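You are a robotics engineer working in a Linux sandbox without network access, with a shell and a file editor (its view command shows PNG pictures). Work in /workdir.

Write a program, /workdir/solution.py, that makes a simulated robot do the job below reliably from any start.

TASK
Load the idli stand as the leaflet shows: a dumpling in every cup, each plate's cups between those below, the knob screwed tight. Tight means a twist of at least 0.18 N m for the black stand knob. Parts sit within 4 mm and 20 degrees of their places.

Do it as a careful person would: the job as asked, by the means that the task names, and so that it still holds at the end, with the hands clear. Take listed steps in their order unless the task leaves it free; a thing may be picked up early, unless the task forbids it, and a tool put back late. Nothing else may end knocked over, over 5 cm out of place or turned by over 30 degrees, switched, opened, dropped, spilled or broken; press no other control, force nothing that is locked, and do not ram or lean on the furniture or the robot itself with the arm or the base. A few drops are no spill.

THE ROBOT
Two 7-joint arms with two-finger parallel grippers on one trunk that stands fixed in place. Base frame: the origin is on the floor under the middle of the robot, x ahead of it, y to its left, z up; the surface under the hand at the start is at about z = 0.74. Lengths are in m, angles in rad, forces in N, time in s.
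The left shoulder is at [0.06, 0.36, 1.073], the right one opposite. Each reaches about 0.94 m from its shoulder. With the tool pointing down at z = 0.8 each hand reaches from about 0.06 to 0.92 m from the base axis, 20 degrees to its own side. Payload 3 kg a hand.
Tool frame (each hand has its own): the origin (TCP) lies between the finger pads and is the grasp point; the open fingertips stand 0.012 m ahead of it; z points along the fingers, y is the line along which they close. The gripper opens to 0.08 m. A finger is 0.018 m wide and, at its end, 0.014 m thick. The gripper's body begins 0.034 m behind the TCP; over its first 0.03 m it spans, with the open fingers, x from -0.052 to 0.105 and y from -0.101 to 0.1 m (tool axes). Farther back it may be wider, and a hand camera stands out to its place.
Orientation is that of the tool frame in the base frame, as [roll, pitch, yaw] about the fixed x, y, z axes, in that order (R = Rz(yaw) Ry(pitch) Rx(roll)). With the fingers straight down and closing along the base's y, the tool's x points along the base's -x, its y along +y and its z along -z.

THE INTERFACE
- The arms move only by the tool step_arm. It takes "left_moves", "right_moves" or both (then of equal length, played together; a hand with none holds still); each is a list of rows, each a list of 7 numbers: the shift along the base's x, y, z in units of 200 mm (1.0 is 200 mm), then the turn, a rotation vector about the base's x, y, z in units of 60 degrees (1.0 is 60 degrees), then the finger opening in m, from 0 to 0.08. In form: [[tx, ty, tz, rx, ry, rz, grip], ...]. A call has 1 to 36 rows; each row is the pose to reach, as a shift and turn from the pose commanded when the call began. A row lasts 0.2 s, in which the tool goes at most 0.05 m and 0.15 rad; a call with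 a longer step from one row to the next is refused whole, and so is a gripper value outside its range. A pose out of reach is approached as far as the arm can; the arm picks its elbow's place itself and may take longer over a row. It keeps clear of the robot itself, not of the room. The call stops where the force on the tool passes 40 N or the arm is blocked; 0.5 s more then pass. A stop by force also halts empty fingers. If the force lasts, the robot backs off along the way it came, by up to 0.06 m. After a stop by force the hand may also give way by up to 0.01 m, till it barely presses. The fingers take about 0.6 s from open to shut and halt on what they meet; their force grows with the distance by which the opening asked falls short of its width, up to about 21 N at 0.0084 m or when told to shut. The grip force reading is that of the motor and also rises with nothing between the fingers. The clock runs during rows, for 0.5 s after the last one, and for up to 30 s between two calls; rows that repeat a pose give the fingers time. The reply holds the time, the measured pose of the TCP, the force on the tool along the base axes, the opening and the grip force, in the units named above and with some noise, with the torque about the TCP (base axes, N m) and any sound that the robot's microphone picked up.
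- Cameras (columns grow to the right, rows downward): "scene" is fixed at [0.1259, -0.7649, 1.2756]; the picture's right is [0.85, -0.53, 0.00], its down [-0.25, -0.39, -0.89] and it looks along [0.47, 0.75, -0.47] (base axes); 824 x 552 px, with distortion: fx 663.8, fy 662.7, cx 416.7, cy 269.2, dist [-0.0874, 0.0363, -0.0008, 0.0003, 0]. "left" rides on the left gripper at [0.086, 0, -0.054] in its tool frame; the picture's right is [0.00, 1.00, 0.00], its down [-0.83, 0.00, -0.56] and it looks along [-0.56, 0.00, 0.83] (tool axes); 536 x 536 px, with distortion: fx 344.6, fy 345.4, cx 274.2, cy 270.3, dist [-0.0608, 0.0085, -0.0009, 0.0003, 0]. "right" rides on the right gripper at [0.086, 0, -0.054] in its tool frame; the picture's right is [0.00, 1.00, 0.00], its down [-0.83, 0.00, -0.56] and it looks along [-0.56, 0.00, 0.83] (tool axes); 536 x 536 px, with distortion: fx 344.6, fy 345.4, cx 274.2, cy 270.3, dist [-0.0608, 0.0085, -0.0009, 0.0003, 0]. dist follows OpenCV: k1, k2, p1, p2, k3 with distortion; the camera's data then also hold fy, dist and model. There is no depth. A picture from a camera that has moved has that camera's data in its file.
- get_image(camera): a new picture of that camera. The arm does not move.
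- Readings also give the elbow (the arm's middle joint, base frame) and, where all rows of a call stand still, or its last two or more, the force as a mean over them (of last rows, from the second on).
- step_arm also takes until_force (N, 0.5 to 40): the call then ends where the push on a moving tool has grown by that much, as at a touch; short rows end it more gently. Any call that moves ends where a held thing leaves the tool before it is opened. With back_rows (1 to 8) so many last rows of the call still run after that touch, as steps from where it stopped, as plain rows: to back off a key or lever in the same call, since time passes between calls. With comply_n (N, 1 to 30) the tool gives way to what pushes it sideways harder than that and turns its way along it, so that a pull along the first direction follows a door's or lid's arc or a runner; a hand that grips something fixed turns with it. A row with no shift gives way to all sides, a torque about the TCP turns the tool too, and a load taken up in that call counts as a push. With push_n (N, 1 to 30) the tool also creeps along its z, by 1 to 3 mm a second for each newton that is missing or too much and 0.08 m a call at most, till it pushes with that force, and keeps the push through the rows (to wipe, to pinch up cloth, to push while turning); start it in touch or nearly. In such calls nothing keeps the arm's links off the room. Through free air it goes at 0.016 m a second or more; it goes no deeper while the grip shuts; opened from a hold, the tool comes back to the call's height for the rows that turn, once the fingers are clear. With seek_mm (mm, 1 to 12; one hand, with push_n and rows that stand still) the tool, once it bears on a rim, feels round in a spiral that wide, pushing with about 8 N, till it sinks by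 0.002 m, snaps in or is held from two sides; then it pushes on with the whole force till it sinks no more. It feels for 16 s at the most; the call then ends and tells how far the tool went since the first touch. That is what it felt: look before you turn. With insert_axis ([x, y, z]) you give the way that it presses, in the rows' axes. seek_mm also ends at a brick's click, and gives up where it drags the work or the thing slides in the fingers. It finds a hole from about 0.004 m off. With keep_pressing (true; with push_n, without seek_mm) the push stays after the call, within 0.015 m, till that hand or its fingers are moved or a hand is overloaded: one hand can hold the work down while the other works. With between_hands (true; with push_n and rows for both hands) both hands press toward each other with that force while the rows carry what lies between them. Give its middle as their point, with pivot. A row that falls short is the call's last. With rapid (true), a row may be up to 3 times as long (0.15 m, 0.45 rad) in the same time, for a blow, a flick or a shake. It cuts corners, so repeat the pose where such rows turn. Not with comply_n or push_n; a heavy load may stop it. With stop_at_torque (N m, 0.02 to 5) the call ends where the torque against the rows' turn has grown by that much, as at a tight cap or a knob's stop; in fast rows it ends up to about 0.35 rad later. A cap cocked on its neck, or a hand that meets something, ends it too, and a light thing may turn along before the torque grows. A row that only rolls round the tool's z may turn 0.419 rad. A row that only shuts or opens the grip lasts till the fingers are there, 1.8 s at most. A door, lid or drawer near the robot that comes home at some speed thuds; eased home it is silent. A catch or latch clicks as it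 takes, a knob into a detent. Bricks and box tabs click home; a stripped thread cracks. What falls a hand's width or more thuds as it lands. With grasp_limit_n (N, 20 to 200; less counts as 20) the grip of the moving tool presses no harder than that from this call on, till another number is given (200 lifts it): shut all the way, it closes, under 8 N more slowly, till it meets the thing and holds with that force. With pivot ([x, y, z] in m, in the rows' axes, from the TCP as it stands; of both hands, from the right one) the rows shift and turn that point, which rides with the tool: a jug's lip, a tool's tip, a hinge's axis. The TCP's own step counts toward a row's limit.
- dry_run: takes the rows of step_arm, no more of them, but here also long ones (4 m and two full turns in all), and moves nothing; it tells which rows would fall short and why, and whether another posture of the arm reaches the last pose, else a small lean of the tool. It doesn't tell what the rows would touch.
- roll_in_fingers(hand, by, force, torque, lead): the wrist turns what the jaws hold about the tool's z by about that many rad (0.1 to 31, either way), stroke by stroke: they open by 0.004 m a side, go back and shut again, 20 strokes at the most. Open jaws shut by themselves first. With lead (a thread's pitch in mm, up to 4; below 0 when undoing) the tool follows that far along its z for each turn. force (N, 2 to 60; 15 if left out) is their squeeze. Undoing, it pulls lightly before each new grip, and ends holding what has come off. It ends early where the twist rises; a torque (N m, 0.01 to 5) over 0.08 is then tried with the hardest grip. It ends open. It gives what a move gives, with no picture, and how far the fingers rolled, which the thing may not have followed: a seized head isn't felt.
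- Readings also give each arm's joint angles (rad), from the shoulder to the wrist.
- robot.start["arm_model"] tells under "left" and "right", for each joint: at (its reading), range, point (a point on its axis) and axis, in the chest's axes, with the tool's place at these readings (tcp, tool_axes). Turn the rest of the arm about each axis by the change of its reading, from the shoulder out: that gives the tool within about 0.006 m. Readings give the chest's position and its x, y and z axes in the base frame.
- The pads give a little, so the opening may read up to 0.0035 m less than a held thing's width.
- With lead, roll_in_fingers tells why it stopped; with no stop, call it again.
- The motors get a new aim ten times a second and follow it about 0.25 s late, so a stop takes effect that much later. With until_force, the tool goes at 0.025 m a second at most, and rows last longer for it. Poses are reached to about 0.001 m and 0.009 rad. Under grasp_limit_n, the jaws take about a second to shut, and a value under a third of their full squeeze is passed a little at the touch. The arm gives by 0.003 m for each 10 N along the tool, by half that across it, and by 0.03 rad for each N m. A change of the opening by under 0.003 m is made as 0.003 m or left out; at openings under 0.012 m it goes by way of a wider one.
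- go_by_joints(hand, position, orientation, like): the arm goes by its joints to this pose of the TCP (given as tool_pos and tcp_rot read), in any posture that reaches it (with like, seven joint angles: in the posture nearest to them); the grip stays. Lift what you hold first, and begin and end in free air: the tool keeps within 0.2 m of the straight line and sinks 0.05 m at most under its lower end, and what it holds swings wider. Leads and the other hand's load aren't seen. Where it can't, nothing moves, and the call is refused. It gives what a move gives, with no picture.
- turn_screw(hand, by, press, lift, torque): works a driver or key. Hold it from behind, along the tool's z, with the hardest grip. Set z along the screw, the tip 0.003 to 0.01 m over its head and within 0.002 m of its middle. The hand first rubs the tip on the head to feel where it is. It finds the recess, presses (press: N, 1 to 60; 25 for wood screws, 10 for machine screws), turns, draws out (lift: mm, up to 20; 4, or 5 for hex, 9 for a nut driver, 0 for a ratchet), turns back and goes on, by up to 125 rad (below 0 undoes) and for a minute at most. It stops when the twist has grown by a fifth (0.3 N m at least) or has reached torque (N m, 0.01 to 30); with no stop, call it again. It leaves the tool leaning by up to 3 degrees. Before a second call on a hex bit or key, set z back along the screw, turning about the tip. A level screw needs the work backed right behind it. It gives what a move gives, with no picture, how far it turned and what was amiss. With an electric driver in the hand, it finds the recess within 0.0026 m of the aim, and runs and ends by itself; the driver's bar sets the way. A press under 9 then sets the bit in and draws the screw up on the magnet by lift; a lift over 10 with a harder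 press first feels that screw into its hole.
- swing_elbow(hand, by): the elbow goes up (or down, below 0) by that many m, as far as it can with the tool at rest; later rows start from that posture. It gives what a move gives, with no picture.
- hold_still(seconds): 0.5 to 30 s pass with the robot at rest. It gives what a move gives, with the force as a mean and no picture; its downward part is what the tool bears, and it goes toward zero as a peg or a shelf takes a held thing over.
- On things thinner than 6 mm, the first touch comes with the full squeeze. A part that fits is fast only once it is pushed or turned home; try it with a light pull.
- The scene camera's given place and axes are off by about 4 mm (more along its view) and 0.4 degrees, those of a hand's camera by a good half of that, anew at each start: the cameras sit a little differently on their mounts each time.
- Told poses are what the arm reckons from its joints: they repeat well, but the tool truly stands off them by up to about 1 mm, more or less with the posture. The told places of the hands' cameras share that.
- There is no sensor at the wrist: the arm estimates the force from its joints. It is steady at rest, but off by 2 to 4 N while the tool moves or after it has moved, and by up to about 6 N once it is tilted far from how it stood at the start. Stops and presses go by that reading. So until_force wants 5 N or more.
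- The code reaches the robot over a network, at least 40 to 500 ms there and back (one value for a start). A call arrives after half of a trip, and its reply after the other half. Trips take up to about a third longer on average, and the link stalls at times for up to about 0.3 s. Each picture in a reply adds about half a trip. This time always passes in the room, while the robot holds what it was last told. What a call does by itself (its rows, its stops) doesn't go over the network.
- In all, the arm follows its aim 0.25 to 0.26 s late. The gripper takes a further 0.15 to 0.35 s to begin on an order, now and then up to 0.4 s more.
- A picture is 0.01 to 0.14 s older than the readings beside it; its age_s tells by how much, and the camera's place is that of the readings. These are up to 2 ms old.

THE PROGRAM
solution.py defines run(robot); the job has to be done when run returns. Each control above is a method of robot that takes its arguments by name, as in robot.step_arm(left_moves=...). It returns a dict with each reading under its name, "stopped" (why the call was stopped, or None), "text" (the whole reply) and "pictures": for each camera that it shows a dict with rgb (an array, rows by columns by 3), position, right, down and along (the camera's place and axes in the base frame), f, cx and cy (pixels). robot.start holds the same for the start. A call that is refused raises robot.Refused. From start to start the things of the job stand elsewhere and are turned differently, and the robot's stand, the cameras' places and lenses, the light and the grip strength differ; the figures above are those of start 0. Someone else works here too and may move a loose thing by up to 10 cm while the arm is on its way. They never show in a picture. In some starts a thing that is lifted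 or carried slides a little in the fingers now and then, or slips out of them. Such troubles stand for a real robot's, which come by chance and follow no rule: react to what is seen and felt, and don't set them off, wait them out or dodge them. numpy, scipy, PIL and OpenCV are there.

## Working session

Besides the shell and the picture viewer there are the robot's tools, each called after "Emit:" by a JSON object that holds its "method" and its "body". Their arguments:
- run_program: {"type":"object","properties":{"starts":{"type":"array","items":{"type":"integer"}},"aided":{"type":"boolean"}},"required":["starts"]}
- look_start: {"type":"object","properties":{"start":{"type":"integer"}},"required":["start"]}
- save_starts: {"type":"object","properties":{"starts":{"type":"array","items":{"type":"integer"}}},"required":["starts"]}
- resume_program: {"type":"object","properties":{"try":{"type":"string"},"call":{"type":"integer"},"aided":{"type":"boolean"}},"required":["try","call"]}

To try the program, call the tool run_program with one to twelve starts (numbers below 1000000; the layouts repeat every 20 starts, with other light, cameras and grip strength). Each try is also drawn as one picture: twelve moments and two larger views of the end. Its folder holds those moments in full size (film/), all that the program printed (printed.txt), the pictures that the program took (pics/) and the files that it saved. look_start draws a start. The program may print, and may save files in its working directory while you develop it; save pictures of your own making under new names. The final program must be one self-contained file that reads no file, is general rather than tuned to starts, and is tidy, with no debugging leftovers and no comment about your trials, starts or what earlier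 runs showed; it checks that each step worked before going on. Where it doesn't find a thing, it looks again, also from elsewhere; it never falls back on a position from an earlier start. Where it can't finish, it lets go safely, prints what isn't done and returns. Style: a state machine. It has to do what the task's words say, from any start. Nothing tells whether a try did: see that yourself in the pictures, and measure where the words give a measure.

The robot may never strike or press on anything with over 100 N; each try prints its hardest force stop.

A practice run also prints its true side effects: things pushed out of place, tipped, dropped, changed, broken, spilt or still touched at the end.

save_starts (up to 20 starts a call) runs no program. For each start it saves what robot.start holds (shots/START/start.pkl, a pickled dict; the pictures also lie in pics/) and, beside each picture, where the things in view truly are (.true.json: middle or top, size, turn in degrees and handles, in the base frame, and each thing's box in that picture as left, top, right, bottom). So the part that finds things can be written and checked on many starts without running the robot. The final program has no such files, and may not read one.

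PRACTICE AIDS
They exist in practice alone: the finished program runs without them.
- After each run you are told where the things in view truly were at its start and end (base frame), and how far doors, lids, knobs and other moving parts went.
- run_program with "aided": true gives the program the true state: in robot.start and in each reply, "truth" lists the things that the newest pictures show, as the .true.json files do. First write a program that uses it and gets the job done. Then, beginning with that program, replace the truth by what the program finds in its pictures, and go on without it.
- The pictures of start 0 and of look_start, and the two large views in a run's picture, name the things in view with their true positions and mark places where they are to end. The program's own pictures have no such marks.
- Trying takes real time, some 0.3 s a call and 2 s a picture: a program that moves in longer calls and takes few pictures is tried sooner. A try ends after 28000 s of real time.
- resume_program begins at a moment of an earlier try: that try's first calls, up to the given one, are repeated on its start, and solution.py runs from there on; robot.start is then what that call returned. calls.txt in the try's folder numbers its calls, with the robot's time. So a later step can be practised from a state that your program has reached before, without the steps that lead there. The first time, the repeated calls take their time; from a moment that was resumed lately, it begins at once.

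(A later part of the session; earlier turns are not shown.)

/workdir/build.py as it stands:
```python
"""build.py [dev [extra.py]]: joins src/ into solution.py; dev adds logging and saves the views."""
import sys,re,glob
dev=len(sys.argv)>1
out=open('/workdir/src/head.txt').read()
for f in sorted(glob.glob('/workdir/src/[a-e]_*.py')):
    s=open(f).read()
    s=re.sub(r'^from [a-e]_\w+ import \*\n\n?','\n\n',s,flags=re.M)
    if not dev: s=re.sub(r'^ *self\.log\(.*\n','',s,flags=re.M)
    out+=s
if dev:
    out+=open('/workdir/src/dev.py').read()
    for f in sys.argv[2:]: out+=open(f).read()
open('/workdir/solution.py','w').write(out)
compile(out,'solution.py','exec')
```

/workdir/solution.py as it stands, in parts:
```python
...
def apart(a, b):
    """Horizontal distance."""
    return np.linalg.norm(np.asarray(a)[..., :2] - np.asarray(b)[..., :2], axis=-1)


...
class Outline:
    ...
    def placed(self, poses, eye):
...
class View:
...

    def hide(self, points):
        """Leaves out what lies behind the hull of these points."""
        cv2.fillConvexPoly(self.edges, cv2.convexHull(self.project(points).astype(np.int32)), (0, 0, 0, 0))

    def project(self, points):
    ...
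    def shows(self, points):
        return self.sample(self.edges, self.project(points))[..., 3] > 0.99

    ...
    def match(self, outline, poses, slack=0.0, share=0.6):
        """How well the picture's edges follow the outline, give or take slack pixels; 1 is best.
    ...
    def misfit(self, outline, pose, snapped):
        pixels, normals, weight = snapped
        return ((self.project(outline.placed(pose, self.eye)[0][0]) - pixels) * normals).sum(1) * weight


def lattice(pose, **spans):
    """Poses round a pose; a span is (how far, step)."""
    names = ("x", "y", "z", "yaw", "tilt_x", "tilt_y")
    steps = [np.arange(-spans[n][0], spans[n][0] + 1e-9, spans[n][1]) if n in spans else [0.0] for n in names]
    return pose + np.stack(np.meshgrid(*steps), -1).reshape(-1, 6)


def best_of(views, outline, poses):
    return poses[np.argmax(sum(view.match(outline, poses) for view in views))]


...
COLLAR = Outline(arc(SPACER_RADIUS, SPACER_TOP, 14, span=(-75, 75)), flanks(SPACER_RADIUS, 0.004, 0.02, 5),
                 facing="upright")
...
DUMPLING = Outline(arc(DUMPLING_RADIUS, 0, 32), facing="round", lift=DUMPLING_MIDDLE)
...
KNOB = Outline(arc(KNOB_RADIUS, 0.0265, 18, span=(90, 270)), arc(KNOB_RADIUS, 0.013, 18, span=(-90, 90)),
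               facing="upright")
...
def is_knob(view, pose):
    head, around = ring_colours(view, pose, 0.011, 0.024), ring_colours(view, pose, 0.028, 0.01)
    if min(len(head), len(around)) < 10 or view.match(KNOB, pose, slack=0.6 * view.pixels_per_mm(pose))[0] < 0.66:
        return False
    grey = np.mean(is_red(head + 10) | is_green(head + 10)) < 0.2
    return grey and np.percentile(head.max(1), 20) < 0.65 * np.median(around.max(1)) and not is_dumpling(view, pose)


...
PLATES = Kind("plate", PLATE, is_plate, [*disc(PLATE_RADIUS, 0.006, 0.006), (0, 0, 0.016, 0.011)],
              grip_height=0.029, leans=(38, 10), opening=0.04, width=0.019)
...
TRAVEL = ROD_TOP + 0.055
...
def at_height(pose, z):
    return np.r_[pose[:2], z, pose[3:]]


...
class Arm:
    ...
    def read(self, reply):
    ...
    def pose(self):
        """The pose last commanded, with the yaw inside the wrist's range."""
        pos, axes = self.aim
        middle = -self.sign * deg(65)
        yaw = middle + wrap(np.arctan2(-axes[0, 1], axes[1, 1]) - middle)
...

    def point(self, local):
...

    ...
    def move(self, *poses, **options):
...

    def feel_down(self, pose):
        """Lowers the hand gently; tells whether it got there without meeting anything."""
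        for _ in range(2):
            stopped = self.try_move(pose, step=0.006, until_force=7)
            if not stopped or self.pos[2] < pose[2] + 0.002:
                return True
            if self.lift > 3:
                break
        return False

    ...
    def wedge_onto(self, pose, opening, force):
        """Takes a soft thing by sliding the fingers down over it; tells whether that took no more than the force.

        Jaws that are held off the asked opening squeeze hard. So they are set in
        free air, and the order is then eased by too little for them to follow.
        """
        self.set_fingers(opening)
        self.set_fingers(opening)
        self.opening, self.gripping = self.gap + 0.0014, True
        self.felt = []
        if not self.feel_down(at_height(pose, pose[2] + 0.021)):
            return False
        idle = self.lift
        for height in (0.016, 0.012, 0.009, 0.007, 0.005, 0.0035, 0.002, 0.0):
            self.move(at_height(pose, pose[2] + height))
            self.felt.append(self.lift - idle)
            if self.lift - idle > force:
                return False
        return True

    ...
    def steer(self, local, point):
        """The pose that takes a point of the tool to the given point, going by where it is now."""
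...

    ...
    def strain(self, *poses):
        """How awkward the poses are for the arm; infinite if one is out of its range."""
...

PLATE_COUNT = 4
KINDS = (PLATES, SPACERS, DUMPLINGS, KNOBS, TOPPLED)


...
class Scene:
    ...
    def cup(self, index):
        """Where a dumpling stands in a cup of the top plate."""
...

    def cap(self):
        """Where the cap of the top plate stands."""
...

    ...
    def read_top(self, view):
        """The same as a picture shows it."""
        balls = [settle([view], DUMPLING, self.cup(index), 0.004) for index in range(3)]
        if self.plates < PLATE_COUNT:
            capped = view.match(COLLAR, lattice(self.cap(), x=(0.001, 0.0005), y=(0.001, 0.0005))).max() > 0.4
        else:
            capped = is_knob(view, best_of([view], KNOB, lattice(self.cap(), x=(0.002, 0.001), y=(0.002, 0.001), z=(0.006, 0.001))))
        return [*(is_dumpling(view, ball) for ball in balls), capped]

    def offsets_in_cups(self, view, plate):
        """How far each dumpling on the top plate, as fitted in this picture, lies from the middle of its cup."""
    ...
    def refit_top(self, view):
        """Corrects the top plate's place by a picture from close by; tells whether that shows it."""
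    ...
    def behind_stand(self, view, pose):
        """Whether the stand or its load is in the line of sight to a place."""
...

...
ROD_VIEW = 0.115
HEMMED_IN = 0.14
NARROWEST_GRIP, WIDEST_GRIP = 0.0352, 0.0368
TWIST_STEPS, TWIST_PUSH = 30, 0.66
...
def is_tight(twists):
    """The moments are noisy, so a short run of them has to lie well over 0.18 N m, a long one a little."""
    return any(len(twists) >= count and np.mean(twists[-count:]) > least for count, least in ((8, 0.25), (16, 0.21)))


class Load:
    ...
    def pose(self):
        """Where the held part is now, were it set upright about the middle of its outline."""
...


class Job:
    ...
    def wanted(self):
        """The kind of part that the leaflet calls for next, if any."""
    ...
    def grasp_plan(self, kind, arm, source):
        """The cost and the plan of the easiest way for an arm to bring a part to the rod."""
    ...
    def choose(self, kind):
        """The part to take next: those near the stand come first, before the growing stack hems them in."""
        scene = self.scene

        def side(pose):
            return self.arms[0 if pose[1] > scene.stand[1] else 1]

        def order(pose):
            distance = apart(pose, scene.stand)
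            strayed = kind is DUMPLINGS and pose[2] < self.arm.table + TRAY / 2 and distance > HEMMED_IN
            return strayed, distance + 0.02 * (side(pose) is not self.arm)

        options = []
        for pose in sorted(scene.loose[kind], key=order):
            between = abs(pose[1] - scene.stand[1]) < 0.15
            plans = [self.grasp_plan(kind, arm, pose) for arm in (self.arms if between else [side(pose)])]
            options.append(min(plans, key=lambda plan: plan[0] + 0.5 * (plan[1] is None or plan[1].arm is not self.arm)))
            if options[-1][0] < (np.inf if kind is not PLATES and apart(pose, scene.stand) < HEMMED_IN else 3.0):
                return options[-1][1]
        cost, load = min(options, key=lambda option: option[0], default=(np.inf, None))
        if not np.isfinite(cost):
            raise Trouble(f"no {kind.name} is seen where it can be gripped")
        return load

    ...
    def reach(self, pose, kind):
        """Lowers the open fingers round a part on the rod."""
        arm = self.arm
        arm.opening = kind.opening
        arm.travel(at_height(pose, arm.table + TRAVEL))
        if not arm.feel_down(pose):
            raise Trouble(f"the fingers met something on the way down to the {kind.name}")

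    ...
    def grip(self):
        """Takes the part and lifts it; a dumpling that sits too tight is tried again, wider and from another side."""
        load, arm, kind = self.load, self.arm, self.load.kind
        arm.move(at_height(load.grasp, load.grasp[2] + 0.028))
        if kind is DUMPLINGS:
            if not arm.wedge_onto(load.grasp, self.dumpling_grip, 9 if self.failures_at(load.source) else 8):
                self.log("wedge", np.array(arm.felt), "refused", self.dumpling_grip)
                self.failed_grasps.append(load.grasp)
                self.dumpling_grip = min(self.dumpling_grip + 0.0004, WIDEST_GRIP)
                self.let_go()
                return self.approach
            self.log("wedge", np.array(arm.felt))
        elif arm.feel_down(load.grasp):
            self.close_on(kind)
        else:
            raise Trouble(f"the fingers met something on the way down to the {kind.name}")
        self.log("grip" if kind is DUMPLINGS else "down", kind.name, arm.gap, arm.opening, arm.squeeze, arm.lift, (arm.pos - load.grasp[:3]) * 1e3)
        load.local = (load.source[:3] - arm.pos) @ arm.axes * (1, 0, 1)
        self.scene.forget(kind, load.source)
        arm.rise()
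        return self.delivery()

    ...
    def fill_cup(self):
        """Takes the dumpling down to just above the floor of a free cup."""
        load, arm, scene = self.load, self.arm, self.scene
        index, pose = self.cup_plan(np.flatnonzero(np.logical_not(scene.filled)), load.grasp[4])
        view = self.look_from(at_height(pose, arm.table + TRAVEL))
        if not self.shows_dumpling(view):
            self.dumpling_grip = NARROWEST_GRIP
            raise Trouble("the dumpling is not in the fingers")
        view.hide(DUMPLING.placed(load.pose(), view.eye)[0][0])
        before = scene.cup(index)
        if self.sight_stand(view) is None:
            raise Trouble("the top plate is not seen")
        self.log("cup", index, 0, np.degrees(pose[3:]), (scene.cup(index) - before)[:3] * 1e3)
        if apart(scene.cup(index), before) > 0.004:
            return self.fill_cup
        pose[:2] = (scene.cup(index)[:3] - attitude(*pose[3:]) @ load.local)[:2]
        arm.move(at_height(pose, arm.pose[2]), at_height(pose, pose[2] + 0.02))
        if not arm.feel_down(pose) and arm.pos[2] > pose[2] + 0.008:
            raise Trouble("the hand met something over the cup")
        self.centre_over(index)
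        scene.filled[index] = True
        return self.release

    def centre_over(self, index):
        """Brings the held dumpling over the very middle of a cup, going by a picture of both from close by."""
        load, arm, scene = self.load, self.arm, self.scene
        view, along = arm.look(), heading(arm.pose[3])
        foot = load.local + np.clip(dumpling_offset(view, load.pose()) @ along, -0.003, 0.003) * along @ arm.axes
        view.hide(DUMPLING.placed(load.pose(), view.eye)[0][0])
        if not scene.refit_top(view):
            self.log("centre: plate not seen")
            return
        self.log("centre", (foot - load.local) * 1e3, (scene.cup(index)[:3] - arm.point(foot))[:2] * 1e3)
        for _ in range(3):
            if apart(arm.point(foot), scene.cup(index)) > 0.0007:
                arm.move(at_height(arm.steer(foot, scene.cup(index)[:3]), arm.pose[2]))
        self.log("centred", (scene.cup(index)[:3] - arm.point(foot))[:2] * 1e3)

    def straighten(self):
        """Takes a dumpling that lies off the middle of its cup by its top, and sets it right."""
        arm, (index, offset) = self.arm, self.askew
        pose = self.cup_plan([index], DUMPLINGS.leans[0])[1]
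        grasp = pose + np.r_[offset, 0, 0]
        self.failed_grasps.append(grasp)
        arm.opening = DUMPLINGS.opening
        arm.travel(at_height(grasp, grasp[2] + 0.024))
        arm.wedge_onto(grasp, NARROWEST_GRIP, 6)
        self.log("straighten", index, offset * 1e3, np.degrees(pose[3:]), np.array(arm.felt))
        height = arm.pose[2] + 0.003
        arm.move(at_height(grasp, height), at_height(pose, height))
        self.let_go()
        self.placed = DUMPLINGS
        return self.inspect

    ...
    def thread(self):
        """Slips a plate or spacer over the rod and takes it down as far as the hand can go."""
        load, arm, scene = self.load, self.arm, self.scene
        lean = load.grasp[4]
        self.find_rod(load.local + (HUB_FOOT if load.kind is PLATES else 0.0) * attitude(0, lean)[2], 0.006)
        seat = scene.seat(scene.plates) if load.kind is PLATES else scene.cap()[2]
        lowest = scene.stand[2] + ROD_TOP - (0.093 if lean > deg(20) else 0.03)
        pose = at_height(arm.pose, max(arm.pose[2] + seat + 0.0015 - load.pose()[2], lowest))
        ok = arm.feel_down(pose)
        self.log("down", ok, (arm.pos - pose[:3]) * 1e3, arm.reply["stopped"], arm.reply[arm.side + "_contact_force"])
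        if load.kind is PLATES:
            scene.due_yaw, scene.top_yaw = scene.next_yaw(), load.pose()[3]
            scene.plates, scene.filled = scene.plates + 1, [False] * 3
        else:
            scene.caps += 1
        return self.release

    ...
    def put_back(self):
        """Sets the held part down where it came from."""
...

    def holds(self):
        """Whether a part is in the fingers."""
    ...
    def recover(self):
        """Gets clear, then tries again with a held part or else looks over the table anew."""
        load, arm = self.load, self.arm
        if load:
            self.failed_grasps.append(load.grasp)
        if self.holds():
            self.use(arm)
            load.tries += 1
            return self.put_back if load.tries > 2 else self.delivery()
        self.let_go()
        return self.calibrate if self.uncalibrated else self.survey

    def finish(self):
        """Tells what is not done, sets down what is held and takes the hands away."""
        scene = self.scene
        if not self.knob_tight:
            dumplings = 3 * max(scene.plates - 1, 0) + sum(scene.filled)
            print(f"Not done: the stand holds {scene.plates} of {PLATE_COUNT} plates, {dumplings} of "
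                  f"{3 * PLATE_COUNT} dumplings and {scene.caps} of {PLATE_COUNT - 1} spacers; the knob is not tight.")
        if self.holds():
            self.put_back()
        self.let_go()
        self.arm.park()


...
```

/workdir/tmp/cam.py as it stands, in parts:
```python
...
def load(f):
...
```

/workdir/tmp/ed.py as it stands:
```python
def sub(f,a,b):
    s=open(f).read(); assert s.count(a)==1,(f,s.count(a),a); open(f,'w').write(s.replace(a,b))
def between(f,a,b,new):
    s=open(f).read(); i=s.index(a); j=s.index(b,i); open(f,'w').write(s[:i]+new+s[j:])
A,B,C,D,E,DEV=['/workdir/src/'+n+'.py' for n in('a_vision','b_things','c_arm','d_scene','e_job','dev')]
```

View /workdir/tmp/o.png

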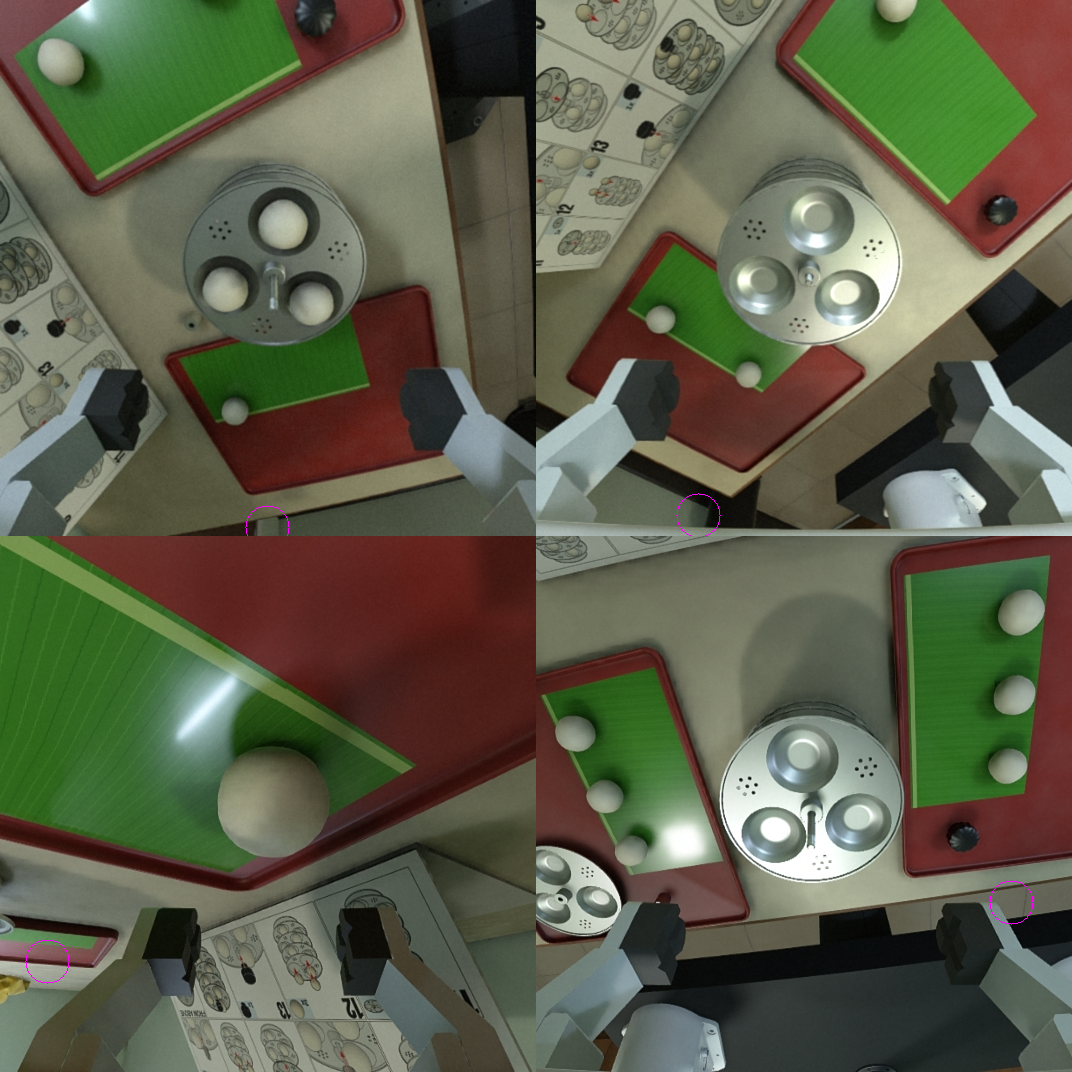

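```bash
cd /workdir && cp -r src /tmp/src_before_055 && python - <<'EOF'
import sys,re; sys.path.insert(0,'tmp')
from ed import *
sub(C,'''            if self.lift > 3:
                break''','''            if self.lift > 3 or "blocked" in stopped:
                break''')
sub(C,'''        self.felt = []
''','')
sub(C,'''            self.felt.append(self.lift - idle)
''','')
sub(E,'''                self.log("wedge", np.array(arm.felt), "refused", self.dumpling_grip)
''','''                self.log("wedge refused", self.dumpling_grip)
''')
sub(E,'''            self.log("wedge", np.array(arm.felt))
''','')
sub(E,''', np.degrees(pose[3:]), np.array(arm.felt))''',''', np.degrees(pose[3:]))''')
sub(E,'''    return any(len(twists) >= count and np.mean(twists[-count:]) > least for count, least in ((8, 0.25), (16, 0.21)))''',
'''    runs = ((5, 0.29), (8, 0.25), (16, 0.21))
    return any(len(twists) >= count and np.mean(twists[-count:]) > least for count, least in runs)''')
sub(E,'''        ok = arm.feel_down(pose)
        self.log("down", ok, ''','''        arm.feel_down(pose)
        self.log("down", ''')
between(E,'''        if not scene.refit_top(view):''','''    def straighten''','''        if scene.refit_top(view):
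            self.log("centre", (foot - load.local) * 1e3, (scene.cup(index)[:3] - arm.point(foot))[:2] * 1e3)
            for _ in range(3):
                if apart(arm.point(foot), scene.cup(index)) > 0.0007:
                    arm.move(at_height(arm.steer(foot, scene.cup(index)[:3]), arm.pose[2]))

''')
between(E,'''        if not self.knob_tight:
            dumplings''','''        if self.holds():
            self.put_back()''','''        if self.wanted() or not self.knob_tight:
            dumplings, spacers = 3 * max(scene.plates - 1, 0) + sum(scene.filled), min(scene.caps, PLATE_COUNT - 1)
            print(f"Not done: the stand holds {scene.plates} of {PLATE_COUNT} plates, {dumplings} of "
                  f"{3 * PLATE_COUNT} dumplings and {spacers} of {PLATE_COUNT - 1} spacers; "
                  f"the knob is {'tight' if self.knob_tight else 'not tight'}.")
''')
EOF
python build.py && awk 'length>120{print FILENAME": "FNR": "length": "$0}' solution.py; python -m pyflakes solution.py 2>&1 | head; grep -n "felt\|wedge" tmp/sum.py
```

```text
solution.py: 730: 132:             capped = is_knob(view, best_of([view], KNOB, lattice(self.cap(), x=(0.002, 0.001), y=(0.002, 0.001), z=(0.006, 0.001))))
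solution.py: 763: 122:         return steep and not self.behind_stand(view, pose) and view.shows(kind.outline.placed(pose, view.eye)[0][0]).all()
solution.py: 821: 125:         return [spot for spot in spots if np.min(apart(balls, spot) - balls[:, 3]) > 0.035 and apart(spot, self.stand) > 0.14
solution.py: 1078: 121:             options.append(min(plans, key=lambda plan: plan[0] + 0.5 * (plan[1] is None or plan[1].arm is not self.arm)))
solution.py: 1360: 123:         self.reach(min(poses, key=lambda pose: arm.strain(pose, pose - turn, at_height(pose, arm.table + TRAVEL))), PLATES)
python3.13: No module named pyflakes
12:    w=[max(num(l)[1:]) for l in L if re.match(r' *\d+ wedge \[.',l)]; print(' wedge peaks',w)
```

```bash
cd /workdir && python - <<'EOF'
import sys,re; sys.path.insert(0,'tmp')
from ed import *
sub(D,'''        if self.plates < PLATE_COUNT:
            capped = view.match(COLLAR, lattice(self.cap(), x=(0.001, 0.0005), y=(0.001, 0.0005))).max() > 0.4
        else:
            capped = is_knob(view, best_of([view], KNOB, lattice(self.cap(), x=(0.002, 0.001), y=(0.002, 0.001), z=(0.006, 0.001))))
''','''        if self.plates < PLATE_COUNT:
            poses = lattice(self.cap(), x=(0.001, 0.0005), y=(0.001, 0.0005))
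            capped = view.match(COLLAR, poses).max() > 0.4
        else:
            poses = lattice(self.cap(), x=(0.002, 0.001), y=(0.002, 0.001), z=(0.006, 0.001))
            capped = is_knob(view, best_of([view], KNOB, poses))
''')
sub(D,'''        return steep and not self.behind_stand(view, pose) and view.shows(kind.outline.placed(pose, view.eye)[0][0]).all()
''','''        return steep and not self.behind_stand(view, pose) and view.shows(view.rim_of(kind.outline, pose)).all()
''')
sub(D,'''        return [spot for spot in spots if np.min(apart(balls, spot) - balls[:, 3]) > 0.035 and apart(spot, self.stand) > 0.14
''','''        return [spot for spot in spots
                if np.min(apart(balls, spot) - balls[:, 3]) > 0.035 and apart(spot, self.stand) > HEMMED_IN
''')
sub(D,'''PLATE_COUNT = 4
''','''PLATE_COUNT = 4
HEMMED_IN = 0.14
''')
sub(E,'''HEMMED_IN = 0.14
''','')
sub(A,'''    def hide(self, points):''','''    def rim_of(self, outline, pose):
        """The points of an outline in the room, as this camera sees it at a pose."""
        return outline.placed(pose, self.eye)[0][0]

    def hide(self, points):''')
sub(A,'''self.project(outline.placed(pose, self.eye)[0][0])''','''self.project(self.rim_of(outline, pose))''')
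s=open(E).read(); assert s.count('DUMPLING.placed(load.pose(), view.eye)[0][0]')==2
open(E,'w').write(s.replace('DUMPLING.placed(load.pose(), view.eye)[0][0]','view.rim_of(DUMPLING, load.pose())'))
sub(E,'''            between = abs(pose[1] - scene.stand[1]) < 0.15
            plans = [self.grasp_plan(kind, arm, pose) for arm in (self.arms if between else [side(pose)])]
            options.append(min(plans, key=lambda plan: plan[0] + 0.5 * (plan[1] is None or plan[1].arm is not self.arm)))
''','''            arms = self.arms if abs(pose[1] - scene.stand[1]) < 0.15 else [side(pose)]
            plans = {arm: self.grasp_plan(kind, arm, pose) for arm in arms}
            options.append(plans[min(arms, key=lambda arm: plans[arm][0] + 0.5 * (arm is not self.arm))])
''')
sub(E,'''        self.reach(min(poses, key=lambda pose: arm.strain(pose, pose - turn, at_height(pose, arm.table + TRAVEL))), PLATES)
''','''        start = min(poses, key=lambda pose: arm.strain(pose, pose - turn, at_height(pose, arm.table + TRAVEL)))
        self.reach(start, PLATES)
''')
EOF
python build.py && awk 'length>120{print FILENAME": "FNR": "length": "$0}' solution.py
python - <<'EOF'
import ast,re,collections
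s=open('/workdir/solution.py').read(); t=ast.parse(s)
names=collections.Counter(re.findall(r'[A-Za-z_]\w*',s))
print('once:',[n.name for n in ast.walk(t) if isinstance(n,(ast.FunctionDef,ast.ClassDef)) and names[n.name]<2])
for n in t.body:
    if isinstance(n,ast.Assign):
        for x in ast.walk(n.targets[0]):
            if isinstance(x,ast.Name) and names[x.id]<2: print('unused const',x.id)
for f in ast.walk(t):
    if isinstance(f,ast.FunctionDef):
        st={x.id for x in ast.walk(f) if isinstance(x,ast.Name) and isinstance(x.ctx,ast.Store)}|{a.arg for a in f.args.args}
        ld={x.id for x in ast.walk(f) if isinstance(x,ast.Name) and isinstance(x.ctx,ast.Load)}
        if st-ld-{'_','self'}: print(f.name,st-ld-{'_','self'})
attrs={x.attr for x in ast.walk(t) if isinstance(x,ast.Attribute) and isinstance(x.ctx,ast.Store)}-{x.attr for x in ast.walk(t) if isinstance(x,ast.Attribute) and isinstance(x.ctx,ast.Load)}
print('attrs',attrs)
EOF
grep -n -B3 -A3 "^# Sizes\|^# A hand pose\|^PLATE_COUNT\|^HOVER" solution.py
```

```text
once: []
unused const CAMERA_DOWN
sight {'arm'}
attrs set()
229-    return pose
230-
231-
232:# Sizes of the things; heights count from a thing's foot.
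233-TRAY, TRAY_RIM = 0.004, 0.012
234-PLATE_RADIUS, PLATE_FACE, HUB_FOOT, HUB_TOP = 0.0795, 0.012, 0.004, 0.024
235-CUP_CIRCLE, CUP_TURN, CUP_FLOOR = 0.044, deg(120), 0.001
--
423-    return change[:6] * 1e-3, first + upright(*change[6:] * 1e-3), worst
424-
425-
426:# A hand pose is (x, y, z, yaw, lean): the fingers point down, lean raises the
427-# camera's side, and the wrist then stands off toward yaw.
428-CAMERA, CAMERA_SIGHT = np.array([0.086, 0.0, -0.054]), np.array([-0.562, 0.0, 0.827])
429-CAMERA_DOWN = deg(34)
--
676-            self.aim = self.pos, self.axes
677-
678-
679:PLATE_COUNT = 4
680-HEMMED_IN = 0.14
681-KINDS = (PLATES, SPACERS, DUMPLINGS, KNOBS, TOPPLED)
682-
--
860-        return min(np.min(np.minimum(to_hand, to_arm) - balls[:, 3], initial=1.0), to_back)
861-
862-
863:HOVER = 0.045
864-ROD_VIEW = 0.115
865-NARROWEST_GRIP, WIDEST_GRIP = 0.0352, 0.0368
866-TWIST_STEPS, TWIST_PUSH = 30, 0.66
```

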